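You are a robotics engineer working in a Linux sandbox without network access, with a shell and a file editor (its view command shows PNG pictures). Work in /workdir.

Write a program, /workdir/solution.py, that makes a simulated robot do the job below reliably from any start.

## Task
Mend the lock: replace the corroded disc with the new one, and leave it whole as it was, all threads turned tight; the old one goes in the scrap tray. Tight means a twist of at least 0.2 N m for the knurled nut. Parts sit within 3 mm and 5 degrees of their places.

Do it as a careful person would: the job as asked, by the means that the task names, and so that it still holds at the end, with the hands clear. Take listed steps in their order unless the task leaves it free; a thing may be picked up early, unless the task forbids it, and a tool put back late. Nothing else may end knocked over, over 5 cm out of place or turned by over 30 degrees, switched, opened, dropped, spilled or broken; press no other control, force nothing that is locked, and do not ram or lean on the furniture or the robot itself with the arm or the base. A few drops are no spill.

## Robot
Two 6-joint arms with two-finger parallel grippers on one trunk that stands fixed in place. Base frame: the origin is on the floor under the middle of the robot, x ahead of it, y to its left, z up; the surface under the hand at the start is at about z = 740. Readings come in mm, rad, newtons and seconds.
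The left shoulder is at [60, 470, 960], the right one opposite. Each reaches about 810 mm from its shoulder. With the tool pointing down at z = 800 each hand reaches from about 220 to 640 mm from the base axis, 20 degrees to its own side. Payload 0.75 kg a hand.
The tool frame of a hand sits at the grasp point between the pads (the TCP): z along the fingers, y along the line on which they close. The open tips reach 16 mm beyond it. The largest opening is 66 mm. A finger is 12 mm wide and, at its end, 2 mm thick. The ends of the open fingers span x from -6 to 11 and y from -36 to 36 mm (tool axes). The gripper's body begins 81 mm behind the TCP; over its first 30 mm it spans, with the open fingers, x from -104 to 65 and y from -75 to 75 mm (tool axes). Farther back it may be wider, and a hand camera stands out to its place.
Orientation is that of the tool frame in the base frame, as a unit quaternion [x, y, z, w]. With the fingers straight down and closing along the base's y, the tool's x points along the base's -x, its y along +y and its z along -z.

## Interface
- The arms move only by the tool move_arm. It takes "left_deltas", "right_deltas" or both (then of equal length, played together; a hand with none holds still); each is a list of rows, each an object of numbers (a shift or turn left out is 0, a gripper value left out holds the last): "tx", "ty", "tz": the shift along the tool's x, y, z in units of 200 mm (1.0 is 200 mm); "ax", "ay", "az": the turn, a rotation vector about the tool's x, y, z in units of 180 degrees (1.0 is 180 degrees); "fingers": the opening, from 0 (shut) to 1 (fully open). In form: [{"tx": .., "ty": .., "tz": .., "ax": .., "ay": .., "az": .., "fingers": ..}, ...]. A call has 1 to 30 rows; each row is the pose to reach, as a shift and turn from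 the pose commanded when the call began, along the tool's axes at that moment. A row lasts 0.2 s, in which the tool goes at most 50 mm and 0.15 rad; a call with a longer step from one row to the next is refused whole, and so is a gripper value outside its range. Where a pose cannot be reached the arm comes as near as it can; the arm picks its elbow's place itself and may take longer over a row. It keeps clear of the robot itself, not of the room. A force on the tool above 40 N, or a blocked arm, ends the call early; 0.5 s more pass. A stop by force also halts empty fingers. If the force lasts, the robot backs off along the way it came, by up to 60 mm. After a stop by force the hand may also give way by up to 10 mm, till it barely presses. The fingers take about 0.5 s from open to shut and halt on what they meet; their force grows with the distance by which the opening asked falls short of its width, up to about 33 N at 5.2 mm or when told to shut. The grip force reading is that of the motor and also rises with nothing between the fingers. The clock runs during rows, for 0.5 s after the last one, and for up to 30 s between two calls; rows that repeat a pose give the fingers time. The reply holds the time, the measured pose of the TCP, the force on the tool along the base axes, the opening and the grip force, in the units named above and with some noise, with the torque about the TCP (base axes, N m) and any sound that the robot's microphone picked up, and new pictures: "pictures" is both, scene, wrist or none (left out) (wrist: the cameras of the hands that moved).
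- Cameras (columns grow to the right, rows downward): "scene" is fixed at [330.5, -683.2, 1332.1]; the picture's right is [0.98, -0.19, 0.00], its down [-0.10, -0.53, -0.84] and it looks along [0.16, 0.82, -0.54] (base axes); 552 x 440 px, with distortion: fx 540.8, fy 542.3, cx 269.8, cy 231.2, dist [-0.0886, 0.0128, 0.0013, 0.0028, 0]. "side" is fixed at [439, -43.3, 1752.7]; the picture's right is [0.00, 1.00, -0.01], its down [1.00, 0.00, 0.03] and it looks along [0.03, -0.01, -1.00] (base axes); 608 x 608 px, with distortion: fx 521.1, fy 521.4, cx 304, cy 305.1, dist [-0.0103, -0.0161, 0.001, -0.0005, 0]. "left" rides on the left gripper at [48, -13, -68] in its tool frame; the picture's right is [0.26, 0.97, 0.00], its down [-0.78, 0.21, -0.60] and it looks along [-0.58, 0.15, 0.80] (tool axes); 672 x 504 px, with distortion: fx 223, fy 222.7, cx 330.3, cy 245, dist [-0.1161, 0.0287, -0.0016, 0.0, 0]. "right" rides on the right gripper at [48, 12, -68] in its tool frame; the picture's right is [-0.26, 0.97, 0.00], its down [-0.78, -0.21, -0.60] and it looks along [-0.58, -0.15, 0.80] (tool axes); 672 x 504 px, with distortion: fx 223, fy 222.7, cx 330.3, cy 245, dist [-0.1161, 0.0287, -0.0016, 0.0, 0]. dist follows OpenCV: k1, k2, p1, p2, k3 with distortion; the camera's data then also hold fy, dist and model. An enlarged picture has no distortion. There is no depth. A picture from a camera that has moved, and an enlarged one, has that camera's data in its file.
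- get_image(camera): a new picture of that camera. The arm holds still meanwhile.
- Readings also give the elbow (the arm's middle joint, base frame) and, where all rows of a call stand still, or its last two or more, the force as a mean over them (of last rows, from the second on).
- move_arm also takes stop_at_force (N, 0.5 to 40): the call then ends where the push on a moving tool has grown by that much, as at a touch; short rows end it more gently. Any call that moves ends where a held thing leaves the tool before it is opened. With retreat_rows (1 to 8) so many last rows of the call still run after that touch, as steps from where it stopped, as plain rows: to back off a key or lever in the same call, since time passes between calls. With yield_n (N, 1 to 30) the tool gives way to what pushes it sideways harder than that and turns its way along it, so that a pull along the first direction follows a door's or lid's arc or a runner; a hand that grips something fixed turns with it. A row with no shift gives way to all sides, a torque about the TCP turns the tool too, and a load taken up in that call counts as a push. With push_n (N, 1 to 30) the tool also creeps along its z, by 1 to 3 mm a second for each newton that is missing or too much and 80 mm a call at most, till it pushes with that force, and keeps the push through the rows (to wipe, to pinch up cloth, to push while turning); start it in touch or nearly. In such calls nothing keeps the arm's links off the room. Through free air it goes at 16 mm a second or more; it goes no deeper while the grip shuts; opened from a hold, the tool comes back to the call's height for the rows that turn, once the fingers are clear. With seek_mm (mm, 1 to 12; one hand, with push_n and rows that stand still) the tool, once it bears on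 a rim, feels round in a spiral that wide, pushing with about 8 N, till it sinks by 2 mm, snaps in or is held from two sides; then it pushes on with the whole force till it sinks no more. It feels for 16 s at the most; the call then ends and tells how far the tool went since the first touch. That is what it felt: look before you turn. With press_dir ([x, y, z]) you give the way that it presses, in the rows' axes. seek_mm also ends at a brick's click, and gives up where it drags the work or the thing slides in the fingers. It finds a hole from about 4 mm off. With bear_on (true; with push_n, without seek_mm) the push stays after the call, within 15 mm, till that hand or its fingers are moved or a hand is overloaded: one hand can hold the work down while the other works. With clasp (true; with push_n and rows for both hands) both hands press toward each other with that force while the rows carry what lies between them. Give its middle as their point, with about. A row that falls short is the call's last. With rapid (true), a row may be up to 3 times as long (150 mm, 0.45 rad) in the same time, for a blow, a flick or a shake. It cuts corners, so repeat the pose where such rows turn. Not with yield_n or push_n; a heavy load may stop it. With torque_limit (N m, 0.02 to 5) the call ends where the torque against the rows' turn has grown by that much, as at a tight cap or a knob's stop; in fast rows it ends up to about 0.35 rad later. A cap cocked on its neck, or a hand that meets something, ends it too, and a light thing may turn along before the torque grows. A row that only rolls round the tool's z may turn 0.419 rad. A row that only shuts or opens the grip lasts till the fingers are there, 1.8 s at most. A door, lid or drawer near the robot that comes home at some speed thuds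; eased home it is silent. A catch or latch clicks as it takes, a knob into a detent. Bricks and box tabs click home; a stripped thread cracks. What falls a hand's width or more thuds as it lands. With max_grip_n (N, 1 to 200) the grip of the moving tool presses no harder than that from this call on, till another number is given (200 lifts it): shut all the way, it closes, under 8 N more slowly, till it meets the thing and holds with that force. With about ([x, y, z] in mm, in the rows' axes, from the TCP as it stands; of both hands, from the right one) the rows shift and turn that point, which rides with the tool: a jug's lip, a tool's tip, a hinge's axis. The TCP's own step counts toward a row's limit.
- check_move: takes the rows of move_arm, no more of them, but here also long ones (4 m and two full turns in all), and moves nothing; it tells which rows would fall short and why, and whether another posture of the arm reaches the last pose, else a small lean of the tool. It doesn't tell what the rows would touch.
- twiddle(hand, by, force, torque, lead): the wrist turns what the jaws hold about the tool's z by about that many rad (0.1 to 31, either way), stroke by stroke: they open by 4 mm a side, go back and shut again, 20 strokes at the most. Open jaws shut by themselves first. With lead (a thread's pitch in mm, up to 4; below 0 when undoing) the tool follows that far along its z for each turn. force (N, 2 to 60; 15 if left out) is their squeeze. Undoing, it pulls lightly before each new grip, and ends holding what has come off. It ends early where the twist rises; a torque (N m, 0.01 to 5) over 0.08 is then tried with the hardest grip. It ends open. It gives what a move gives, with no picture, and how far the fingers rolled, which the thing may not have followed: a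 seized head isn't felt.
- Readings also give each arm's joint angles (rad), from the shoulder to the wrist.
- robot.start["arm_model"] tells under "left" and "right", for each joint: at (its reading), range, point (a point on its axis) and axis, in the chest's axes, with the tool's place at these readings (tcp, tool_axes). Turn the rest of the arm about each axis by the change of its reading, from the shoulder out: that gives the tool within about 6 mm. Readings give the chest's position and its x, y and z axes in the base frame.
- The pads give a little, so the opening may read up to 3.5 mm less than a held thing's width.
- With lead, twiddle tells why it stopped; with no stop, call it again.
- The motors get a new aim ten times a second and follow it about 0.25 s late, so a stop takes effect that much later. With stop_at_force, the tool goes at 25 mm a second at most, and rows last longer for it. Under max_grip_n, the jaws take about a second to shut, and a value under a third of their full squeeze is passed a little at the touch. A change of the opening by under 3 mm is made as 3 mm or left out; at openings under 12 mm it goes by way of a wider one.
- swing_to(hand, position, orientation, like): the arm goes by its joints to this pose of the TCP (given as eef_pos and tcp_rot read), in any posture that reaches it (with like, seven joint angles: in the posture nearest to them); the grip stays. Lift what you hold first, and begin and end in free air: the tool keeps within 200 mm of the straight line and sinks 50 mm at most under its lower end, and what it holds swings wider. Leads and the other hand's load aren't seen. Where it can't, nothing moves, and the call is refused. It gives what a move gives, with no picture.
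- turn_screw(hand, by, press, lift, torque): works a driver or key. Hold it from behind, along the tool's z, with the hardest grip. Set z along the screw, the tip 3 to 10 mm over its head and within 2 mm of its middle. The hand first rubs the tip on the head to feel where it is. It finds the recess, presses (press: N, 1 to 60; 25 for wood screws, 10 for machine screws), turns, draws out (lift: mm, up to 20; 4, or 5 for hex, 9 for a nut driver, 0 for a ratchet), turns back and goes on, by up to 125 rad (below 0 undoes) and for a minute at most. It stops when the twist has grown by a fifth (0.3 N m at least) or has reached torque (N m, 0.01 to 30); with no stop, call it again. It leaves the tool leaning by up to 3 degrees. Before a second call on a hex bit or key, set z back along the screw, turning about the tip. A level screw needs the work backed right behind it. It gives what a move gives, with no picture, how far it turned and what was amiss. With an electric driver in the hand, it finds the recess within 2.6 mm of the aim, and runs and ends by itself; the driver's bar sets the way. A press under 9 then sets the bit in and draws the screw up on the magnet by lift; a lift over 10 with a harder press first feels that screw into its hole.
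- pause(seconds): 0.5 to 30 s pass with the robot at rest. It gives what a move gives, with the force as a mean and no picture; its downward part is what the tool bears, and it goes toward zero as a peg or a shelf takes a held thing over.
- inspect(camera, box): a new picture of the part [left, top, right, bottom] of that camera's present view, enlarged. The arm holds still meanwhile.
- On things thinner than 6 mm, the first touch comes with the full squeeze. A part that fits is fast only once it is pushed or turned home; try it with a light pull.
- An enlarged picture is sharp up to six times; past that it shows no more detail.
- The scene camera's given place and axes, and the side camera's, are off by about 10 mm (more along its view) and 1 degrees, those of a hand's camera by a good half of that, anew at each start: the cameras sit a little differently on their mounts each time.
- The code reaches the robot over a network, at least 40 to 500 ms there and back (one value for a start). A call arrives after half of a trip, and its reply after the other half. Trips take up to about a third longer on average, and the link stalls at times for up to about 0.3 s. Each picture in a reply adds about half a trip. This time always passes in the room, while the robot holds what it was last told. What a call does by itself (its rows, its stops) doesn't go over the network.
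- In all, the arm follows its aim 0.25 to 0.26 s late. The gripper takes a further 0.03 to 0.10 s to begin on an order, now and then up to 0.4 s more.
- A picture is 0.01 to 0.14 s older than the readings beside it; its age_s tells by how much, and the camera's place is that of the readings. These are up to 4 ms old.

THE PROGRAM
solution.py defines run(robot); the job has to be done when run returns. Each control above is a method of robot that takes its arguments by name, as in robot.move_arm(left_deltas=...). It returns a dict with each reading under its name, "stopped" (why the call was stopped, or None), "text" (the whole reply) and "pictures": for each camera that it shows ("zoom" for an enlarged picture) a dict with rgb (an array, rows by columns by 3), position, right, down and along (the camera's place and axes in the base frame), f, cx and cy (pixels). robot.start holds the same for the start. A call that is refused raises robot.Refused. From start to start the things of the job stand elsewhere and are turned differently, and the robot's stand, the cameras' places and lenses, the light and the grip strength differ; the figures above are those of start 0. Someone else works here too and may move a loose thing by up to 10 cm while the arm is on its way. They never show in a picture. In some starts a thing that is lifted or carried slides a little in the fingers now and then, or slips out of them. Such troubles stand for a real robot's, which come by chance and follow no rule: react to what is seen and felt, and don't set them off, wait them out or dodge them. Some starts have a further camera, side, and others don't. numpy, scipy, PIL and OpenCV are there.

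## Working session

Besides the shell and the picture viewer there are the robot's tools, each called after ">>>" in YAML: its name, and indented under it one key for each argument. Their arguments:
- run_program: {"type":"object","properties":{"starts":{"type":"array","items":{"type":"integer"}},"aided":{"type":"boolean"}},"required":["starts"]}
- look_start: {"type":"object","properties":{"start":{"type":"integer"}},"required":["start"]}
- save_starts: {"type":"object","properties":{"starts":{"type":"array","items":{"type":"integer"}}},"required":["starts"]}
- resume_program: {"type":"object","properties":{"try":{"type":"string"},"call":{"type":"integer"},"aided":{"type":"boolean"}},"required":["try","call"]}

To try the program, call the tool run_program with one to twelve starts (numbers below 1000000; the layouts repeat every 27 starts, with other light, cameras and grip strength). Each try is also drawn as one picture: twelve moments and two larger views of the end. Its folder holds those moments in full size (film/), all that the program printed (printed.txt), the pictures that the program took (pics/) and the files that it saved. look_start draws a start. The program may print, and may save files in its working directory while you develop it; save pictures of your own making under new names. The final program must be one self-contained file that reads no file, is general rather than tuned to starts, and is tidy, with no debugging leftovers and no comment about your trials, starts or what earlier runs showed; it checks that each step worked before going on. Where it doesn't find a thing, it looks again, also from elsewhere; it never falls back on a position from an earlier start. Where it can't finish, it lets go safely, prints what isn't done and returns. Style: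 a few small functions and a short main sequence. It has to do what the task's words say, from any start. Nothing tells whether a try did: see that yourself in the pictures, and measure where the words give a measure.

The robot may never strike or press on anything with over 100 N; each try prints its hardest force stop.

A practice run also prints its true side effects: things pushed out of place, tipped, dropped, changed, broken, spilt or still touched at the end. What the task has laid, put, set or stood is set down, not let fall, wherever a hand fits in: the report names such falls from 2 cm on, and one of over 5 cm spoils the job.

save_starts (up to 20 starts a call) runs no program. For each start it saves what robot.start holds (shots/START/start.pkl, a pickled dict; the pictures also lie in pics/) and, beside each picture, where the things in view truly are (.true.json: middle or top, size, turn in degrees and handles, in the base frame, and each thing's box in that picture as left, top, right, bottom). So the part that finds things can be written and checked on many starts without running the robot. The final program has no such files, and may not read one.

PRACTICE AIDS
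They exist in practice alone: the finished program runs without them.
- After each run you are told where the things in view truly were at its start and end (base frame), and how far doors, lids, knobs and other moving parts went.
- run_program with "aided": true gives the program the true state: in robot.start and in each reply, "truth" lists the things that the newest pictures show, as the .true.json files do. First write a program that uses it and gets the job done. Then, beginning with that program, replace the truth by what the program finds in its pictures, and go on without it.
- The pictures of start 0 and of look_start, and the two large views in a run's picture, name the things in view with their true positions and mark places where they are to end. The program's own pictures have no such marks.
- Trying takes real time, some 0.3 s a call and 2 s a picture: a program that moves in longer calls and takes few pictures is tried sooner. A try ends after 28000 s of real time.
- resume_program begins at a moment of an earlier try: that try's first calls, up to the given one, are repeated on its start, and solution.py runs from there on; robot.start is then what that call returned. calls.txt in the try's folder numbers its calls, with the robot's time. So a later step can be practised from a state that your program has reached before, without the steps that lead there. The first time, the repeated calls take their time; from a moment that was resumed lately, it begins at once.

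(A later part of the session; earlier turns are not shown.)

```bash
cd /workdir && cat src/bench.py
```

```text
TABLE_GUESS = 740.0
CRUISE = 96.0
PLINTH = Solid([(x, y, z) for x in (-200, 180) for y in (-650, 650) for z in (700, 850)])
# Places of the left hand (fingertips, heading, lean); those of the right one mirror them.
HOME = (310, 240, 740)
RESTS = (((290, 390, 880), 0.0, 0.0), ((260, 260, 900), -0.6, 0.0), ((330, 470, 900), 0.3, 0.0))
LOOKOUTS = (((430, 130, 1030), -0.3, 0.2), ((330, 210, 1030), -0.3, 0.0))
MORE_LOOKOUTS = (((480, 330, 1030), 0.0, 0.25), ((360, 50, 1030), -0.5, 0.1), ((300, 420, 1030), 0.0, 0.0))
LEANS = np.arange(0.1, 0.66, 0.05)
STROKES = np.arange(1.2, 0.45, -0.1)


def station(hand, place, heading, lean):
    side = 1 if hand.side == "left" else -1
    return leaning(np.multiply(place, (1, side, 1)), side * heading, lean)


class Thing:
    """A loose thing, or a part of the lock with its seat there. Fitted means that it is on its pin."""

    def __init__(self, kind, *offset):
        self.kind, self.offset, self.fitted = kind, np.array(offset, float), bool(offset)
        self.place = self.fitting = self.error = None


class Bench:
    """What is known of the table, the lock and the hands, and the ways to find it out."""

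    def __init__(self, robot):
        self.hands = [Hand(robot, side) for side in ("left", "right")]
        self.knobs = [Thing(KNOB, 0, y, KNOB_SEAT) for y in SPINDLES]
        self.discs = [Thing(DISC, 0, y, DISC_SEAT) for y in SPINDLES]
        self.nut, self.cover = Thing(NUT, 0, STUD, NUT_SEAT), Thing(COVER, 0, 0, COVER_SEAT)
        self.new_disc, self.tray = Thing(NEW_DISC), Thing(TRAY)
        self.old_disc = self.lock = self.bare = self.busy = None
        self.table = TABLE_GUESS

    def things(self):
        return [*self.knobs, *self.discs, self.nut, self.cover, self.new_disc, self.tray]

    def lying_about(self, but=None):
        held = [but] + [hand.part for hand in self.hands]
        return [thing for thing in self.things() if not thing.fitted and thing.place is not None and thing not in held]

    def seat(self, part):
        return self.lock @ pose(part.offset)

    def lock_solids(self, but=None):
        """The lock as it shows now."""
        shut = self.cover.fitted and but is not self.cover
        solids = [WOOD, SHUT] if shut else [WOOD, PLATE, FENCE]
        for y in SPINDLES:
            solids += shifted(PIN, (0, y, 0))
        for part in [*self.knobs, self.nut] if shut else [*self.discs, self.new_disc]:
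            if part.fitted and part is not but:
                solids += shifted(part.kind.body[:3], part.offset)
        return solids

    def obstacles(self, but=None):
        """Plain solids round all that stands on the table, in the room's frame."""
        tall = Solid(block(27, 104, 0, 68 if self.cover.fitted else 46))
        bodies = [(solid, self.lock) for solid in (WOOD, TABS, tall, Solid(block(4, 80, 0, 64)))]
        bodies += [(thing.kind.bulk(), thing.place) for thing in self.lying_about(but)]
        return [PLINTH] + [Solid(carried(place, solid.corners)) for solid, place in bodies]

    def aloft(self, goal):
        return raised(goal, max(0.0, self.table + CRUISE - goal[2, 3]))

    def rise(self, hand, pace=15):
        if hand.now[2, 3] < self.table + CRUISE - 8:
            hand.move(self.aloft(hand.now), pace=pace, free=False)

    def travel(self, hand, goal, opening=None):
        """Takes the hand, high over all things, to above this pose; the other hand makes way."""
        if self.busy not in (None, hand):
            self.rest(self.busy)
        self.busy = hand
        self.rise(hand)
        start, end = hand.now, self.aloft(goal)
        roll = hand.twist(end) - hand.twist(start) + yaw_of(hand.swivel(start).T @ hand.swivel(end))
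        halfway = pose((start[:3, 3] + end[:3, 3]) / 2, turn(UP * roll / 2) @ start[:3, :3])
        hand.move(*[halfway] * int(abs(roll) > 2), end, opening=opening, pace=25 if hand.part else 35, spin=0.12)

    def rest(self, hand):
        self.travel(hand, station(hand, *RESTS[0]))
        self.busy = None

    def wake(self):
        """Brings the hands to rest and has each camera find its fingers."""
        for hand in self.hands:
            for rest in RESTS:
                hand.swing(hand.joints_for(station(hand, *rest), hand.joints) + hand.lead.mean(0))
                if hand.find_fingers():
                    break
            else:
                raise Trouble(f"the {hand.side} camera does not see its fingers")

    def lock_in_view(self, hand, view):
        """The hand's pose in the frame of the whole lock, or None where that does not show."""
        guesses = list(knob_rows(chart(view, hand.eye, hand.fingers(), self.table + 60), self.table))
        for guess in guesses:
            close = hand.look(carried(guess, block(60, 160, 0, 68)))
            seen, share = fit(close, inverse(hand.eye) @ guess, matcher(close, self.lock_solids(), hand.fingers()),
                              [20] * 3 + [0.08] * 3, (20, 14, 10, 6, 4, 3), (0, 0, 50))
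            SAY('lock in view', hand.side, round(share, 2))  # DEV
            if share > 0.7:
                return inverse(seen) @ hand.mount
        return None

    def survey(self):
        """Looks over the table with both hands: finds the lock, the bare table, the tray and the new disc."""
        pictures, sightings = [], {}
        for hand in self.hands:
            for count, lookout in enumerate(LOOKOUTS + MORE_LOOKOUTS):
                if count >= len(LOOKOUTS) and hand in sightings:
                    break
                self.travel(hand, station(hand, *lookout))
                pictures.append((hand, hand.read, hand.look()))
                found = None if hand in sightings else self.lock_in_view(hand, pictures[-1][2])
                if found is not None:
                    sightings[hand] = (hand.read, found)
        if not sightings:
            raise Trouble("the lock is not to be seen")
        probes = [(0, -60, 0), (0, 0, 0), (0, 60, 0)]
        self.lock = levelled(*(np.vstack([carried(pair[k], probes) for pair in sightings.values()]) for k in (1, 0)))
        self.table = self.lock[2, 3]
        for hand, (read, found) in sightings.items():
            hand.correct(self.lock @ found, read)
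        charts = [chart(view, hand.truly(read) @ inverse(hand.mount), hand.fingers(), self.table + 8)
                  for hand, read, view in pictures]
        self.bare = cv2.medianBlur(votes(charts, *BARE), 5) > 0
        for part in self.things():
            if part.fitted:
                part.place = self.seat(part)
            elif not self.pick_out(part, charts):
                self.search(part)
        SAY('lock', self.lock[:3, 3], np.degrees(yaw_of(self.lock)), 'disc', self.new_disc.place[:3, 3], 'tray', self.tray.place[:3, 3])  # DEV

    def chart(self, hand):
        return chart(hand.look(), hand.eye, hand.in_the_way(), self.table + 8)

    def pick_out(self, thing, charts, within=np.inf, ground=BARE, least=0.5):
        """Looks for a thing on these charts, best where it was last; tells whether it is there."""
        last = thing.place
        handicap = np.zeros(CELLS.shape[:2]) if last is None else distances(last) / 1000 + 9 * (distances(last) > within)
        for other in self.lying_about(thing):
            handicap += 9 * (distances(other.place) < 25) * (other.kind.colour == thing.kind.colour)
        merits, yaws = np.swapaxes([likeness(names, thing.kind, ground) for names in charts], 0, 1)
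        best = np.unravel_index((merits - handicap).argmax(), merits.shape)
        SAY('pick out', thing.kind.name, round(merits[best], 2), CELLS[best[1:]], 'was', None if last is None else last[:2, 3])  # DEV
        if merits[best] < least or handicap[best[1:]] > 5:
            return False
        yaw = 0.0 if last is None else yaw_of(last)
        if thing.kind.oblong:
            yaw += wrapped(2 * (yaws[best] - yaw)) / 2
        thing.place = upright((*CELLS[best[1:]], self.table), yaw)
        return True

    def search(self, thing):
        """Looks for a thing from one lookout after another, with the nearer hand first."""
        near = (0, 0, 0) if thing.place is None else thing.place[:3, 3]
        hands = sorted(self.hands, key=lambda hand: np.linalg.norm(hand.shoulder - near))
        for lookouts, hand in itertools.product((LOOKOUTS, MORE_LOOKOUTS), hands):
            for lookout in lookouts:
                self.travel(hand, station(hand, *lookout))
                if self.pick_out(thing, [self.chart(hand)]):
                    return
        raise Trouble(f"the {thing.kind.name} is not to be seen")

    def sight(self, hand, part, rough=False):
        """Corrects the hand's idea of where it is, from a picture of the lock round this part's seat."""
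        pivot = (0, part.offset[1], 60)
        view = hand.look(np.vstack([carried(self.lock @ pose(pivot), block(45, 60, -30, 8)),
                                    carried(hand.now, block(18, 18, -8))]))
        solids, others = self.lock_solids(hand.part), hand.in_the_way()
        match = matcher(view, [WOOD_BULK] + solids[1:], others, 50 if SHUT in solids else None)
        start = inverse(hand.eye) @ self.lock
        for reach in (0, 12, 24)[rough:]:
            shifts = lattice((reach, reach, 0.7 * reach), max(1.5, reach / 10))
            seen, _ = best_shift(view, start, outline(solids, start, others), shifts, 4)
            seen, share = (fit(view, seen, match, [10] * 3 + [0.06] * 3, (14, 10, 6, 4, 3), pivot) if reach
                           else fit(view, seen, match, [3] * 3 + [0.015] * 3, (10, 6, 4, 3), pivot))
            NOTE_SIGHT(self, hand, view, seen, share, match, reach)  # DEV
            if share > 0.5:
                return hand.correct(self.lock @ inverse(seen) @ hand.mount, hand.read)
        raise Trouble("the lock does not look as it should")

    def examine(self, hand, part, reach):
        """Measures where a part lies, from close by; tells whether it is there."""
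        kind = part.kind
        view = hand.look(carried(part.place, block(*np.minimum(kind.size[:2], 45) + reach + 5, 0, kind.size[2])))
        others = hand.fingers() + [(self.lock_solids(part), inverse(hand.eye) @ self.lock)] * (kind is not COVER)
        seen, share, clear = fit_part(view, inverse(hand.eye) @ part.place, kind, others, reach, 0.03)
        NOTE_PART(hand, part, view, seen, share, clear, others)  # DEV
        if share < 0.55:
            return False
        found = hand.eye @ seen
        part.place = upright(found[:3, 3], yaw_of(found))
        return True

    def effort(self, hand, goal, opening, obstacles):
        """How awkward and how cramped a pose of the hand is; infinite where it won't do."""
        strain = hand.strain(self.aloft(goal))
        if np.isinf(strain) or not obstacles:
            return strain
        room = min(solid.distance(carried(goal, hull(opening))) for solid in obstacles)
        return strain + (max(0, 20 - room) / 7) ** 2 if room > 2 else np.inf

    def best_grasp(self, kind, place, headings=(), obstacles=(), rolls=()):
        """The hand, and its pose on a thing, with which that is easiest to take and to turn by these angles."""
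        options = []
        for hand, heading, lean in itertools.product(self.hands, headings or kind.headings, LEANS):
            grasp = leaning((0, 0, kind.hold), np.radians(heading), lean)
            effort = self.effort(hand, place @ grasp, kind.opening, obstacles) + (lean / 0.3) ** 2
            effort += sum(hand.strain(place @ upright((0, 0, 0), roll) @ grasp) / 4 for roll in rolls)
            options.append((effort, hand, grasp))
        effort, hand, grasp = min(options, key=lambda option: option[0])
        SAY('grasp', kind.name, hand.side, round(effort, 1), np.degrees(yaw_of(-place @ grasp)).round(), np.arccos(-grasp[2, 2]).round(2))  # DEV
        if np.isinf(effort):
            raise Trouble(f"no hand gets at the {kind.name}")
        return hand, grasp

    def fitting(self, part):
        """The hand and the grasp with which a part comes off the lock and goes on it."""
        if part.fitting is None:
            rolls = (-0.9, 0.9) if part.kind is NUT else ()
            part.fitting = self.best_grasp(part.kind, self.seat(part), part.kind.on_lock, rolls=rolls)
        return part.fitting

    def room_for(self, kind, obstacles):
        """For each cell: how much bare table would be left beside a thing there."""
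        taken = (~self.bare).astype(np.uint8)
        for solid in obstacles:
            corners = (solid.corners[:, :2] - CELLS[0, 0])[:, ::-1] / CELL
            cv2.fillConvexPoly(taken, cv2.convexHull(corners.astype(np.int32)), 1)
        return cv2.distanceTransform(1 - taken, cv2.DIST_L2, 5) * CELL - kind.size[0]

    def best_place(self, kind, uses, near):
        """The roomiest place near by where a thing suits all these hands and grasps, or None."""
        obstacles = self.obstacles()
        room = self.room_for(kind, obstacles)
        spine = np.outer(np.linspace(-1, 1, 7), (0, kind.size[1] - kind.size[0], 0))
        costs = distances(near) / 60 + (np.maximum(50 - room, 0) / 12) ** 2 + 99 * (room < 22)
        best = (np.inf, None)
        for cell in sorted(map(tuple, np.argwhere(costs[::6, ::6] < 99) * 6), key=costs.__getitem__):
            if costs[cell] > best[0]:
                break
            for yaw in yaw_of(self.lock) + np.radians(np.arange(0, 360, 20)):
                place = upright((*CELLS[cell], self.table), yaw)
                under = ((carried(place, spine)[:, :2] - CELLS[0, 0]) / CELL).astype(int)
                least = room[tuple(np.clip(under, 0, np.array(room.shape) - 1).T)].min()
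                cost = costs[cell] + (max(40 - least, 0) / 12) ** 2 if least >= 22 else np.inf
                for hand, grasp in uses:
                    if cost < best[0]:
                        cost += self.effort(hand, place @ grasp, kind.opening, obstacles) / 2
                best = min(best, (cost, place), key=lambda option: option[0])
        SAY('park', kind.name, round(best[0], 1), best[1] is not None and (best[1][:3, 3], np.degrees(yaw_of(best[1])).round()))  # DEV
        return best[1]

    def parking_place(self, hand):
        """A bare place for what the hand holds, from which it can be taken for the lock if there is one."""
        held = (hand, inverse(hand.load))
        later = held if hand.part is self.old_disc else self.fitting(hand.part)
        for uses in ([held, later], [held]):
            place = self.best_place(hand.part.kind, uses, station(later[0], HOME, 0, 0))
            if place is not None:
                return place
        raise Trouble(f"there is no room for the {hand.part.kind.name}")
```

```bash
cd /workdir && cat src/job.py
```

```text
TIGHT, PITCH = 0.4, 1.0
# Shifts (mm, mm, rad) by which a part is tried on its pin again where it has caught on the tip.
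DITHERS = [(0, 0, 0)] * 3 + [(1.2 * np.cos(a), 1.2 * np.sin(a), 0.008 * np.sin(2.5 * a)) for a in np.arange(6) * 2.4]


def close_on(hand, part):
    hand.grip(0)
    if not part.kind.width - 5.5 < hand.opening < part.kind.width + 1.5:
        raise Trouble(f"the fingers did not close on the {part.kind.name}")
    hand.part, hand.load = part, inverse(hand.now) @ part.place
    hand.load[1, 3] = 0


def let_go(hand, rise=22):
    opening, hand.part = hand.part.kind.opening, None
    hand.grip(opening)
    hand.move(raised(hand.now, rise + 8), pace=8, free=False)
    hand.move(raised(hand.now, -6), pace=8)


def lift(bench, hand):
    """Lifts what the hand has taken straight up, and sees that it has come along."""
    hand.move(raised(hand.now, 32), pace=5, free=False)
    bench.rise(hand)
    hand.part.fitted = False
    hand.see_load()


def set_down(hand, place):
    part, goal = hand.part, place @ inverse(hand.load)
    hand.move(raised(goal, 7), pace=12)
    hand.lower(raised(goal, -14))
    lies = hand.now @ hand.load
    part.place = upright((*lies[:2, 3], place[2, 3]), yaw_of(lies))
    SAY('set down', part.kind.name, gap(place, lies)[:3], hand.force)  # DEV
    let_go(hand)


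def park(bench, hand):
    """Sets what the hand holds down on the table, where that is seen to be bare."""
    for _ in range(4):
        place = bench.parking_place(hand)
        bench.travel(hand, place @ inverse(hand.load))
        near = distances(place) < hand.part.kind.size[0] + 18
        taken = near & (cv2.medianBlur(votes([bench.chart(hand)], *BARE), 5) < 0)
        if taken.sum() < 12:
            hand.see_load()
            return set_down(hand, place)
        SAY('TAKEN', taken.sum())  # DEV
        bench.bare &= ~taken
    raise Trouble(f"there is no bare place for the {hand.part.kind.name}")


def table_grasp(bench, part):
    """How to take a loose part: as it goes on the lock, where that can be done."""
    obstacles = bench.obstacles(part)
    if part is not bench.old_disc:
        hand, grasp = bench.fitting(part)
        if bench.effort(hand, part.place @ grasp, part.kind.opening, obstacles) < 8:
            return hand, grasp
    return bench.best_grasp(part.kind, part.place, obstacles=obstacles)


def pick_up(bench, part):
    """Takes a part from the table, following it where it has moved. Returns the hand and the grasp."""
    for _ in range(6):
        hand, grasp = table_grasp(bench, part)
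        bench.travel(hand, part.place @ grasp, part.kind.opening)
        over = hand.now
        if not bench.pick_out(part, [bench.chart(hand)], within=130, least=0.2 if part.kind.oblong else 0.45):
            bench.search(part)
            continue
        if np.linalg.norm(gap(over, part.place @ grasp)[:2]) > 25:
            continue
        hand.move(raised(part.place @ grasp, 28))
        if not bench.examine(hand, part, 8):
            bench.search(part)
            continue
        if abs(gap(hand.now, part.place @ grasp)[5]) > 0.2:
            continue
        if np.isinf(bench.effort(hand, part.place @ grasp, part.kind.opening, bench.obstacles(part))):
            continue
        hand.move(raised(part.place @ grasp, 1), pace=7)
        hand.lower(part.place @ grasp)
        SAY('landed', gap(part.place @ grasp, hand.now)[:3])  # DEV
        close_on(hand, part)
        lift(bench, hand)
        return hand, grasp
    raise Trouble(f"the {part.kind.name} can't be taken")


def fetch(bench, part):
    """Gets a part into the hand that puts it on, setting it down anew where it lies badly for that."""
    for _ in range(3):
        hand, grasp = pick_up(bench, part)
        if grasp is bench.fitting(part)[1]:
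            return hand
        park(bench, hand)
    raise Trouble(f"the {part.kind.name} can't be taken the right way")


def on_seat(bench, hand, part):
    """Looks from close above whether a part is on its pin, and measures it."""
    bench.sight(hand, part)
    last = gap(bench.seat(part), part.place)
    part.place = bench.seat(part) @ upright(UP * np.clip(last[2], 0, part.kind.rest), last[5])
    return bench.examine(hand, part, 6) and np.linalg.norm(gap(bench.seat(part), part.place)[:2]) < 4


def grip_on_lock(bench, part):
    """Takes hold of a part on its pin. Returns the hand, or None where the part is not there."""
    hand, grasp = bench.fitting(part)
    goal = bench.seat(part) @ grasp
    bench.travel(hand, goal, part.kind.opening)
    bench.sight(hand, part, rough=True)
    hand.move(raised(goal, 24), pace=12)
    if not on_seat(bench, hand, part):
        part.fitted = False
        return None
    goal = raised(goal, max(0, gap(bench.seat(part), part.place)[2]))
    for attempt in range(3):
        if attempt:
            hand.move(raised(goal, 24), pace=8, free=False)
        hand.move(raised(goal, 1), pace=7)
        bench.sight(hand, part)
        if np.linalg.norm(gap(hand.now, goal)[:2]) < 2.2 and hand.now[2, 3] > goal[2, 3] - 3:
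            break
    hand.lower(goal)
    SAY('landed', gap(goal, hand.now)[:3])  # DEV
    part.error = hand.error
    close_on(hand, part)
    return hand


def off_seat(bench, hand):
    """How far the held part is from its seat, as seen. The cover hides the lock, so there the joints tell."""
    if hand.part.kind is not COVER:
        bench.sight(hand, hand.part)
    if not hand.see_load():
        raise Trouble(f"the {hand.part.kind.name} does not lie in the fingers as it should")
    off = gap(bench.seat(hand.part), hand.now @ hand.load)
    SAY('off seat', off[:3], np.degrees(off[3:]), hand.force, TRUTH(hand))  # DEV
    return off


def nut_pose(bench, height, roll):
    return bench.seat(bench.nut) @ upright(UP * height, roll) @ bench.fitting(bench.nut)[1]


def stroke(hand, start, end, force):
    """Takes a new hold of the nut and turns it."""
    hand.grip(NUT.opening)
    hand.move(start, spin=0.22, rapid=True)
    hand.grip(0, force)
    hand.move(end, spin=0.2, rapid=True, free=False)


def spin_nut(bench, hand, height, travel, force):
    """Turns the nut till it should have risen or sunk this far; the hand ends as it first took it."""
    way, aside = np.sign(travel), np.zeros(3)
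    rolls = [roll for roll in STROKES if np.isfinite([hand.strain(nut_pose(bench, 0, k * roll)) for k in (-1, 1)]).all()]
    if not rolls:
        raise Trouble("the hand can't turn the nut")
    rise = rolls[0] / np.pi * PITCH
    for _ in np.arange(abs(travel) / rise):
        start = nut_pose(bench, height, -way * rolls[0])
        height = np.clip(height + way * rise, 0, NUT.rest)
        end = pose(aside) @ nut_pose(bench, height, way * rolls[0])
        stroke(hand, start, raised(end, -0.7), force)
        aside = np.clip(aside + 0.5 * gap(end, hand.now)[:3], -5, 5)
        SAY('stroke', round(height, 1), gap(end, hand.now)[:3], aside, hand.opening, hand.torque[2], TRUTH(hand))  # DEV
    stroke(hand, nut_pose(bench, height, -way * 0.5), nut_pose(bench, height - 0.7, 0), force)
    bench.nut.place = raised(bench.seat(bench.nut), height)
    hand.load = inverse(hand.now) @ bench.nut.place
    return off_seat(bench, hand)[2]


def unscrew(bench, hand):
    """Undoes the nut till it comes along with the hand."""
    height = max(gap(bench.seat(bench.nut), bench.nut.place)[2] - 1.5, 0)
    for _ in range(5):
        height = np.clip(spin_nut(bench, hand, height, max(NUT.rest - height + 0.2, 0.6), 200), 0, NUT.rest)
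        easy, held = hand.aim, hand.now
        hand.move(raised(held, 11), pace=4, free=False)
        SAY('trial lift', gap(held, hand.now)[:3], hand.force)  # DEV
        if hand.force[2] > -9:
            return
        hand.send(np.linspace(hand.aim, easy, 4)[1:])
    raise Trouble("the nut does not come off")


def tighten(bench, hand):
    """Turns the nut on with the hardest grip, a little at a time. Tells whether it has become tight."""
    hand.grip(NUT.opening)
    hand.move(nut_pose(bench, 0, 0.45), spin=0.22, rapid=True)
    hand.grip(0)
    for _ in range(36):
        hand.send([hand.aim + (0, 0, 0, 0, 0, 0.03)])
        SAY('tighten', hand.torque[2], round((hand.aim - hand.joints)[5] * 1e3), hand.opening)  # DEV
        if hand.torque[2] > TIGHT and hand.aim[5] - hand.joints[5] > 0.03:
            hand.send([np.r_[hand.aim[:5], hand.joints[5]]])
            return True
    return False


def screw_down(bench, hand, height):
    for _ in range(4):
        before, height = height, spin_nut(bench, hand, np.clip(height, 0, NUT.rest), -max(height, 0.5) - 0.2, 8)
        if height < 1 and tighten(bench, hand):
            return
        if height > max(before - 0.5, 2):
            break
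    raise Trouble("the nut does not run down tight")


def press_home(hand):
    """Presses a knob down harder and harder till it snaps in. Tells whether it did."""
    easy = hand.aim
    for _ in range(12):
        hand.push_down(5)
        SAY('press', hand.force, 'snap' in hand.text)  # DEV
        snapped = "snap" in hand.text
        if snapped or hand.force[2] > 31:
            break
    hand.send(np.linspace(hand.aim, easy, 4)[1:])
    return snapped


def slide_on(bench, hand):
    """Lowers the held part over its pin as far as it goes by itself. Returns its height over the seat."""
    part, kind, aside = hand.part, hand.part.kind, np.zeros(3)

    def goal(height, shift=(0, 0, 0)):
        return pose(aside) @ bench.seat(part) @ upright((*shift[:2], height), shift[2]) @ inverse(hand.load)

    for shift in DITHERS:
        hand.move(goal(kind.catch + 26), pace=8, free=False)
        hand.move(goal(kind.catch + 16), pace=8)
        off_seat(bench, hand)
        hand.move(goal(kind.catch + 3, shift), pace=4)
        SAY('hover', gap(goal(kind.catch + 3, shift), hand.now)[:3], hand.force)  # DEV
        hand.lower(goal(kind.rest - 5))
        off = off_seat(bench, hand)
        if off[2] < kind.rest + 2.5:
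            part.fitted, part.place = True, hand.now @ hand.load
            return off[2]
        aside[:2] = np.clip(aside[:2] - 0.4 * (off[:2] - carried(bench.lock, shift)[:2] + bench.lock[:2, 3]), -1.5, 1.5)
    raise Trouble(f"the {kind.name} does not go on its pin")


def take_off(bench, part):
    """Gets a part off the lock, or from where it has fallen. Returns the hand that holds it."""
    hand = grip_on_lock(bench, part) if part.fitted else None
    if hand is None:
        return pick_up(bench, part)[0]
    if part.kind is NUT:
        unscrew(bench, hand)
    lift(bench, hand)
    return hand


def set_aside(bench, part):
    park(bench, take_off(bench, part))


def put_on(bench, part):
    """Puts a part on the lock, makes it fast, and sees that it sits as it should."""
    if part.fitted:
        set_aside(bench, part)
    hand = fetch(bench, part)
    bench.travel(hand, bench.seat(part) @ inverse(hand.load))
    if part.kind is COVER:
        hand.error = part.error
    else:
        bench.sight(hand, part, rough=True)
    height, snapped = slide_on(bench, hand), False
    if part.kind is NUT:
        screw_down(bench, hand, height)
    if part.kind is KNOB:
        snapped = press_home(hand)
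    let_go(hand)
    there = on_seat(bench, hand, part)
    off = gap(bench.seat(part), part.place)
    SAY('CHECK', part.kind.name, there, off[:3], np.degrees(off[5]).round(1), snapped)  # DEV
    loose = part.kind is KNOB and not snapped and off[2] > 0.6
    if not there or loose or off[2] > 2 or (part.kind.key is not None and abs(off[5]) > np.radians(3.5)):
        raise Trouble(f"the {part.kind.name} does not sit right")


def tell_discs(bench):
    """Tells the corroded disc from the sound ones: it is green."""
    middle = bench.discs[1]
    hand, grasp = bench.fitting(middle)
    bench.travel(hand, raised(bench.seat(middle) @ grasp, 80), DISC.opening)
    bench.sight(hand, middle, rough=True)
    view = hand.look(carried(bench.seat(middle), block(25, 70, 0, 12)))
    greens = []
    for part in bench.discs:
        points = carried(inverse(hand.eye) @ bench.seat(part), drum((11, 9)))
        clear = ~hidden(points, hand.fingers())
        colours = view.sample(view.pixels(points)[None])[0, clear]
        greens.append(np.median(np.log(colours[:, 1] / colours[:, 0])) if clear.sum() > 8 else -1)
    SAY('greens', np.array(greens))  # DEV
    if max(greens) < np.median(greens) + 0.15:
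        raise Trouble("none of the discs looks corroded")
    bench.old_disc = bench.discs[np.argmax(greens)]
    bench.old_disc.kind, bench.new_disc.offset = OLD_DISC, bench.old_disc.offset


def scrap(bench):
    """Lays the corroded disc in the middle of the tray."""
    part, tray = bench.old_disc, bench.tray
    hand = take_off(bench, part)
    for _ in range(5):
        places = [raised(tray.place, TRAY_FLOOR) @ upright((0, 0, 0), yaw) for yaw in np.radians(np.arange(0, 360, 10))]
        efforts = [bench.effort(hand, place @ inverse(hand.load), DISC.opening, bench.obstacles(tray)) for place in places]
        if np.isinf(min(efforts)):
            raise Trouble(f"the {hand.side} hand does not reach the tray")
        place = places[np.argmin(efforts)]
        bench.travel(hand, raised(place @ inverse(hand.load), 120))
        if not bench.pick_out(tray, [bench.chart(hand)], least=0.3):
            bench.search(tray)
        elif np.linalg.norm(gap(place, tray.place)[:2]) < 20:
            break
    else:
        raise Trouble("the tray does not stay in view")
    place[:2, 3] = tray.place[:2, 3]
    hand.see_load()
    set_down(hand, place)
    bench.rise(hand)
    if not bench.pick_out(part, [bench.chart(hand)], within=40, ground=["red"], least=0.6):
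        raise Trouble("the corroded disc is not in the tray")


def recover(bench):
    """After a step has gone wrong: leaves every part on the lock or the table, and the hands empty and clear."""
    for hand in bench.hands:
        part = hand.part
        if part is not None:
            lies = hand.now @ hand.load
            off = gap(bench.seat(part), lies)
            part.fitted = np.linalg.norm(off[:2]) < 12 and (part.fitted or not hand.holding)
            part.place = lies if part.fitted else upright((*lies[:2, 3], bench.table), yaw_of(lies))
            if part.fitted or not hand.holding:
                hand.part = None
        if hand is bench.busy or hand.adrift:
            if hand.part is None:
                hand.grip(max(hand.opening + 8, DISC.opening))
            hand.move(raised(bench.aloft(hand.now), 20 * hand.adrift), pace=10, free=False)
            if hand.adrift:
                hand.swing(hand.joints + hand.lead.mean(0))
            if hand.part is not None:
                park(bench, hand)


def persist(bench, step, *things):
    """Tries a step several times. Returns None once it has worked, or else what went wrong last."""
    trouble = None
    for _ in range(6):
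        try:
            if trouble is not None:
                recover(bench)
            step(bench, *things)
            return None
        except Trouble as error:
            trouble = error
            SAY('TROUBLE', error)  # DEV
    return trouble


def leave(bench):
    recover(bench)
    for hand in bench.hands:
        bench.rest(hand)


def run(robot):
    bench = Bench(robot)
    steps = [("ready the hands", Bench.wake), ("find the lock, the tray and the new disc", Bench.survey),
             *[(f"take off knob {k + 1}", set_aside, knob) for k, knob in enumerate(bench.knobs)],
             ("take off the nut", set_aside, bench.nut), ("take off the cover", set_aside, bench.cover),
             ("find the corroded disc", tell_discs), ("lay the corroded disc in the tray", scrap),
             ("put on the new disc", put_on, bench.new_disc), ("put on the cover", put_on, bench.cover),
             ("screw the nut tight", put_on, bench.nut),
             *[(f"press on knob {k + 1}", put_on, knob) for k, knob in enumerate(bench.knobs)]]
    for count, (_, step, *things) in enumerate(steps):
        if STEP(bench, count, steps): continue  # DEV
        trouble = persist(bench, step, *things)
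        if trouble is not None:
            print(f"Gave up: {trouble}. Not done: " + "; ".join(name for name, *_ in steps[count:]) + ".")
            break
    else:
        print("The lock is mended.")
    trouble = persist(bench, leave)
    if trouble is not None:
        print(f"Not done: take the hands away ({trouble}).")
```

```bash
cd /workdir && cat src/geo.py src/edges.py src/marks.py
```

```text
import itertools
from dataclasses import dataclass

import cv2
import numpy as np
from scipy.optimize import least_squares
from scipy.spatial import ConvexHull
from scipy.spatial.transform import Rotation

UP = np.array([0.0, 0.0, 1.0])


def pose(place=(0, 0, 0), axes=np.eye(3)):
    matrix = np.eye(4)
    matrix[:3, :3], matrix[:3, 3] = axes, place
    return matrix


def turn(vector):
    return Rotation.from_rotvec(vector).as_matrix()


def upright(place, yaw=0.0):
    return pose(place, turn(UP * yaw))


def yaw_of(matrix):
    return np.arctan2(matrix[1, 0], matrix[0, 0])


def wrapped(angle):
    return (angle + np.pi) % (2 * np.pi) - np.pi


def raised(place, height):
    return pose(UP * height) @ place


def nudge(step):
    return pose(step[:3], turn(step[3:6]))


def inverse(matrix):
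    return np.linalg.inv(matrix)


def carried(matrix, points):
    return np.asarray(points, float) @ matrix[:3, :3].T + matrix[:3, 3]


def gap(start, end):
    """Shift and turn, along the room's axes, from one pose to another."""
    twist = Rotation.from_matrix(end[:3, :3] @ start[:3, :3].T).as_rotvec()
    return np.r_[end[:3, 3] - start[:3, 3], twist]


def between(start, end, share):
    step = gap(start, end) * share
    return pose(start[:3, 3] + step[:3], turn(step[3:]) @ start[:3, :3])


def unit(vectors):
    return vectors / np.maximum(np.linalg.norm(vectors, axis=-1, keepdims=True), 1e-9)


class View:
    """A picture with its lens; points are given in the camera's frame."""

    def __init__(self, picture):
        self.rgb = np.asarray(picture["rgb"])
        self.focal = np.array([picture["f"], picture.get("fy", picture["f"])], float)
        self.centre = np.array([picture["cx"], picture["cy"]], float)
        self.dist = np.array(picture.get("dist", [0] * 5), float)
        axes = np.array([picture["right"], picture["down"], picture["along"]], float).T
        self.read = pose(picture["position"], Rotation.from_matrix(axes).as_matrix())
        self.size = np.array(self.rgb.shape[1::-1])
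        self.tone = cv2.GaussianBlur(np.sqrt(self.rgb.astype(np.float32) + 8) * 16, (0, 0), 0.9)

    def pixels(self, points):
        flat = points[..., :2] / np.maximum(points[..., 2:], 1.0)
        x, y = flat[..., 0], flat[..., 1]
        k1, k2, p1, p2, _ = self.dist
        r2 = np.minimum(x * x + y * y, 9.0)
        radial = 1 + r2 * (k1 + k2 * r2)
        bent = np.stack([x * radial + 2 * p1 * x * y + p2 * (r2 + 2 * x * x),
                         y * radial + 2 * p2 * x * y + p1 * (r2 + 2 * y * y)], -1)
        return bent * self.focal + self.centre

    def rays(self, pixels):
        pixels = np.asarray(pixels, float).reshape(-1, 2)
        rays = np.c_[(pixels - self.centre) / self.focal, np.ones(len(pixels))]
        for _ in range(20):
            rays[:, :2] += 0.8 * (pixels - self.pixels(rays * 100)) / self.focal
        return rays

    def shows(self, pixels, margin=2):
        return ((pixels > margin) & (pixels < self.size - 1 - margin)).all(-1)

    def sample(self, pixels, image=None):
        image = self.tone if image is None else image
        grid = pixels.reshape(-1, pixels.shape[-2], 2).astype(np.float32)
        found = cv2.remap(image, grid, None, cv2.INTER_LINEAR, borderMode=cv2.BORDER_REPLICATE)
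        return found.reshape(pixels.shape[:-1] + image.shape[2:])


ANY, WARM, COOL, DARK, DULL = (0, 0), (1, 0), (-1, 0), (0, -1), (-1, -0.3)


def line(start, end, spacing, cue):
    """Points along an edge: place, direction, and how the inside differs (warmth, brightness)."""
    length = np.linalg.norm(end - start)
    count = max(1, round(length / spacing))
    share = (np.arange(count)[:, None] + 0.5) / count
    return np.c_[start + share * (end - start), np.tile([*(end - start) / length, *cue], (count, 1))]


class Solid:
    """A convex body. It hides what lies behind it and, given a cue, lends its outline to a fit."""

    def __init__(self, corners, cue=None, spacing=2.0, opaque=True):
        self.corners, self.cue, self.spacing, self.opaque = np.array(corners, float), cue, spacing, opaque
        hull = ConvexHull(self.corners)
        self.planes = np.unique(hull.equations.round(6), axis=0)
        self.facets = hull.equations
        self.seams = np.array([(a, b, *np.delete(hull.simplices[a], k))
                               for a, others in enumerate(hull.neighbors) for k, b in enumerate(others) if a < b])

    def outline(self, eye):
        facing = self.facets[:, :3] @ eye + self.facets[:, 3] > 0
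        edges = [np.zeros((0, 8))]
        for _, _, i, j in self.seams[facing[self.seams[:, 0]] != facing[self.seams[:, 1]]]:
            a, b = self.corners[i], self.corners[j]
            if np.cross(a - eye, b - eye) @ (self.corners.mean(0) - eye) < 0:
                a, b = b, a
            edges.append(line(a, b, self.spacing, self.cue))
        return np.vstack(edges)

    def distance(self, points):
        return (points @ self.planes[:, :3].T + self.planes[:, 3]).max(1).min()

    def hides(self, eye, points):
        slope = (points - eye) @ self.planes[:, :3].T
        cross = -(self.planes[:, :3] @ eye + self.planes[:, 3]) / np.where(np.abs(slope) < 1e-9, 1e-9, slope)
        enter = np.where(slope < 0, cross, 0).max(1)
        leave = np.where(slope >= 0, cross, np.inf).min(1)
        return (enter < leave) & (enter < 1 - 0.3 / np.linalg.norm(points - eye, axis=1))


def block(half_x, half_y, *levels):
    """Corners of a box; a level is a height, or a height and how far the sides are drawn in there."""
    levels = [level if np.ndim(level) else (level, 0) for level in levels]
    return [(a * (half_x - inset), b * (half_y - inset), z) for a in (-1, 1) for b in (-1, 1) for z, inset in levels]


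def drum(*rings, y=0.0, count=40):
    """Corners of a turned part from its rings (radius, height)."""
    angles = np.arange(count) * 2 * np.pi / count
    return [(r * np.cos(a), y + r * np.sin(a), z) for r, z in rings for a in angles]


def hidden(points, others):
    """Which points (camera's frame) lie behind other things, each given as (solids, pose)."""
    blocked = np.zeros(len(points), bool)
    for solids, seen in others:
        back = inverse(seen)
        for solid in solids:
            if solid.opaque:
                blocked |= solid.hides(back[:3, 3], carried(back, points))
    return blocked


def outline(solids, seen, others=()):
    """The edges of a thing that show in this pose, in the thing's frame."""
    eye = inverse(seen)[:3, 3]
    edges = []
    for solid in solids:
        if solid.cue is not None:
            own = solid.outline(eye)
            rest = [([other for other in solids if other is not solid], seen), *others]
            points = carried(seen, own[:, :3])
            edges.append(own[~hidden(points, rest) & (points[:, 2] > 10)])
    return np.vstack(edges)


def across(view, seen, edges):
    """Where edges lie in the picture, and the direction out of the thing."""
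    spots = view.pixels(carried(seen, edges[:, :3]))
    along = unit(view.pixels(carried(seen, edges[:, :3] + 0.1 * edges[:, 3:6])) - spots)
    return spots, along[:, ::-1] * [1, -1]


def agreement(inner, outer, cues):
    """From -1 to 1: how well the colours on the two sides of edges differ in the way of their cues."""
    def traits(tone):
        return np.stack([(tone[..., 0] - tone[..., 2]) / tone.sum(-1) * 25, np.log(tone.sum(-1)) * 5], -1)

    change = traits(inner) - traits(outer)
    told = np.abs(cues).sum(-1) > 0
    return np.clip(np.where(told, (change * cues).sum(-1), np.abs(change).sum(-1)), -1, 1)


def edge_offsets(view, spots, normals, cues, reach):
    """How far out from each spot the nearest edge of the right kind lies, and how clear it is."""
    steps = np.arange(-reach - 3, reach + 4.0)
    tracks = spots[:, None] + steps[None, :, None] * normals[:, None]
    sideways = normals[:, None, ::-1] * [1, -1]
    profile = sum(view.sample(tracks + k * sideways) for k in (-2.0, 0.0, 2.0)) / 3
    change = np.linalg.norm(profile[:, 3:-1] - profile[:, 1:-3], axis=2) / 2
    before, here, after = change[:, :-2], change[:, 1:-1], change[:, 2:]
    clear = np.maximum(agreement(profile[:, :-6], profile[:, 6:], cues[:, None]), 0) * np.minimum(here / 5, 1)
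    clear *= (here >= before) & (here > after) & (clear > 0.15)
    best = (clear * here ** 0.25 * np.exp(-(steps[3:-3] / reach) ** 2)).argmax(1)
    a, b, c, clear = (values[np.arange(len(spots)), best] for values in (before, here, after, clear))
    return steps[3:-3][best] + np.clip(0.5 * (a - c) / np.minimum(a - 2 * b + c, -1e-6), -0.5, 0.5), clear


def edge_matches(view, seen, edges, reach):
    """Rows of: point on the thing, pixel that it should lie on, direction in which that counts, trust."""
    spots, normals = across(view, seen, edges)
    shown = view.shows(spots, 5)
    if not shown.any():
        return np.zeros((0, 8))
    edges, spots, normals = edges[shown], spots[shown], normals[shown]
    offsets, clear = edge_offsets(view, spots, normals, edges[:, 6:], reach)
    return np.c_[edges[:, :3], spots + offsets[:, None] * normals, normals, clear]


def misses(view, seen, matches):
    return ((view.pixels(carried(seen, matches[:, :3])) - matches[:, 3:5]) * matches[:, 5:7]).sum(1)


def fit(view, start, match, leeway, reaches, pivot=(0, 0, 0)):
    """Move a thing's pose (in the camera's frame) till it lies on what match(pose, reach) finds.

    leeway says how far the start may be wrong (mm and rad, about the pivot, along the thing's axes).
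    Returns the pose and the share of the thing's features that were found where they belong.
    """
    def moved(step):
        return start @ pose(pivot) @ nudge(step) @ pose(np.negative(pivot))

    step, share, firmness = np.zeros(6), 0.0, np.array(leeway, float) ** -2
    for reach in reaches:
        matches = match(moved(step), reach)
        if len(matches) < 10:
            return start, 0.0
        miss, scale = misses(view, moved(step), matches), max(0.7, reach / 3)
        slopes = np.array([(misses(view, moved(step + probe), matches) - miss) / probe.max()
                           for probe in np.diag([1e-2] * 3 + [1e-4] * 3)]).T
        change = np.zeros(6)
        for widen in (3, 2, 1.5, 1, 1, 1, 1, 1):
            weight = matches[:, 7] / (1 + ((miss + slopes @ change) / (widen * scale)) ** 2) ** 2 / (2 * scale ** 2)
            change = -np.linalg.solve(slopes.T @ (slopes * weight[:, None]) + np.diag(firmness),
                                      slopes.T @ (weight * miss) + firmness * step)
        step = step + change
        share = np.mean((matches[:, 7] > 0) & (np.abs(misses(view, moved(step), matches)) < 1.5))
    return moved(step), share


def best_shift(view, start, edges, shifts, width):
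    """The pose, of these shifts along the thing's axes, at which its edges agree best with the picture."""
    if len(edges) < 10:
        return start, 0.0
    edges = edges[::1 + len(edges) // 200]
    _, normals = across(view, start, edges)
    spots = view.pixels(carried(start, edges[:, :3]) + (shifts @ start[:3, :3].T)[:, None])
    merit = agreement(view.sample(spots - width * normals), view.sample(spots + width * normals), edges[:, 6:])
    merit = (merit * view.shows(spots)).mean(1)
    return start @ pose(shifts[merit.argmax()]), merit.max()


def lattice(reach, spacing):
    spans = [np.arange(-(r // spacing), r // spacing + 1) * spacing for r in reach]
    return np.stack(np.meshgrid(*spans, indexing="ij"), -1).reshape(-1, 3)


SPINDLES = (72.0, 26.0, -20.0)
STUD = -74.0
NUMERALS = np.array([(x, y + spindle, area) for spindle in SPINDLES for x, y, area in
                     ((18.0, 0.15, 14.0), (6.05, -17.2, 25.5), (-14.1, -12.05, 25.8), (-16.0, 8.95, 26.2))])


def flattened(view, seen, half_x, half_y, height, scale):
    """The picture as it would look from straight above, on a level plane of the thing."""
    x, y = np.meshgrid(np.arange(-half_x, half_x, 1 / scale), np.arange(-half_y, half_y, 1 / scale), indexing="ij")
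    points = np.stack([x, y, np.full_like(x, height)], -1)
    spots = view.pixels(carried(seen, points))
    return view.sample(spots, view.rgb).astype(np.float32), points, view.shows(spots)


def numeral_matches(view, seen, height, others, reach):
    """Matches for the white numerals on the cover, whose top lies at this height."""
    flat, points, shown = flattened(view, seen, 36, 110, height, 4)
    pale = flat.min(2)
    ground = cv2.morphologyEx(pale, cv2.MORPH_OPEN, np.ones((17, 17), np.uint8))
    peak = cv2.dilate(pale, np.ones((13, 13), np.uint8))
    ink = (pale > (ground + peak) / 2) & (peak > ground + 35) & (peak > 1.5 * ground) & shown
    _, _, stats, middles = cv2.connectedComponentsWithStats(ink.astype(np.uint8))
    middles, areas = middles[1:, ::-1] / 4 + points[0, 0, :2], stats[1:, 4] / 16
    patches = carried(seen, [(x + a, y + b, height) for x, y, _ in NUMERALS for a in (-4, 0, 4) for b in (-3, 0, 3)])
    clear = (~hidden(patches, others) & view.shows(view.pixels(patches), 4)).reshape(len(NUMERALS), -1).all(1)
    offsets = middles[None] - NUMERALS[:, None, :2]
    alike = np.abs(np.log(areas[None] / NUMERALS[:, 2:])) < 0.5
    printed, found = np.nonzero(alike & clear[:, None] & (np.linalg.norm(offsets, axis=2) < reach))
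    offsets = offsets[printed, found]
    apart = np.linalg.norm(offsets[:, None] - offsets, axis=2)
    votes = np.exp(-(apart / 3) ** 2).sum(1) - np.linalg.norm(offsets, axis=1) / 50
    return np.array([(*NUMERALS[printed[k], :2], height, *view.pixels(carried(seen, [*middles[found[k]], height])),
                      *direction, 12.0)
                     for k in range(len(votes)) if apart[votes.argmax(), k] < 4
                     for direction in np.eye(2)]).reshape(-1, 8)


def finger_edges(opening):
    """The outline of both fingertips in the hand's frame, whose origin lies midway between the tips."""
    edges = []
    for side in (-1, 1):
        near, far, outer = np.array([(5, 0, 0), (-4.9, 0, 0), (5, 1.55, 0)])
        corners = [far + [-6.4, 1.66, -18], far, near, outer, outer + [3.5, 8.0, -18]]
        corners = [(corner + [0, opening / 2 + 0.1, 0]) * [1, side, 1] for corner in corners]
        edges += [line(*(corners[k], corners[k + 1])[::side], 0.8, DARK) for k in (0, 1, 3)]
    return np.vstack(edges)


FINGERS = [Solid([(x, side * y, z) for z, xs, ys in ((1, (6, -6), (-0.7, 3)), (-74, (21, -33), (3, 38)))
                  for x in xs for y in ys]) for side in (-1, 1)]


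def fingers_in_view(hand, opening):
    """The fingers as things that hide others; hand is the hand's pose in the camera's frame."""
    return [([finger], hand @ pose((0, side * opening / 2, 0))) for finger, side in zip(FINGERS, (-1, 1))]
```

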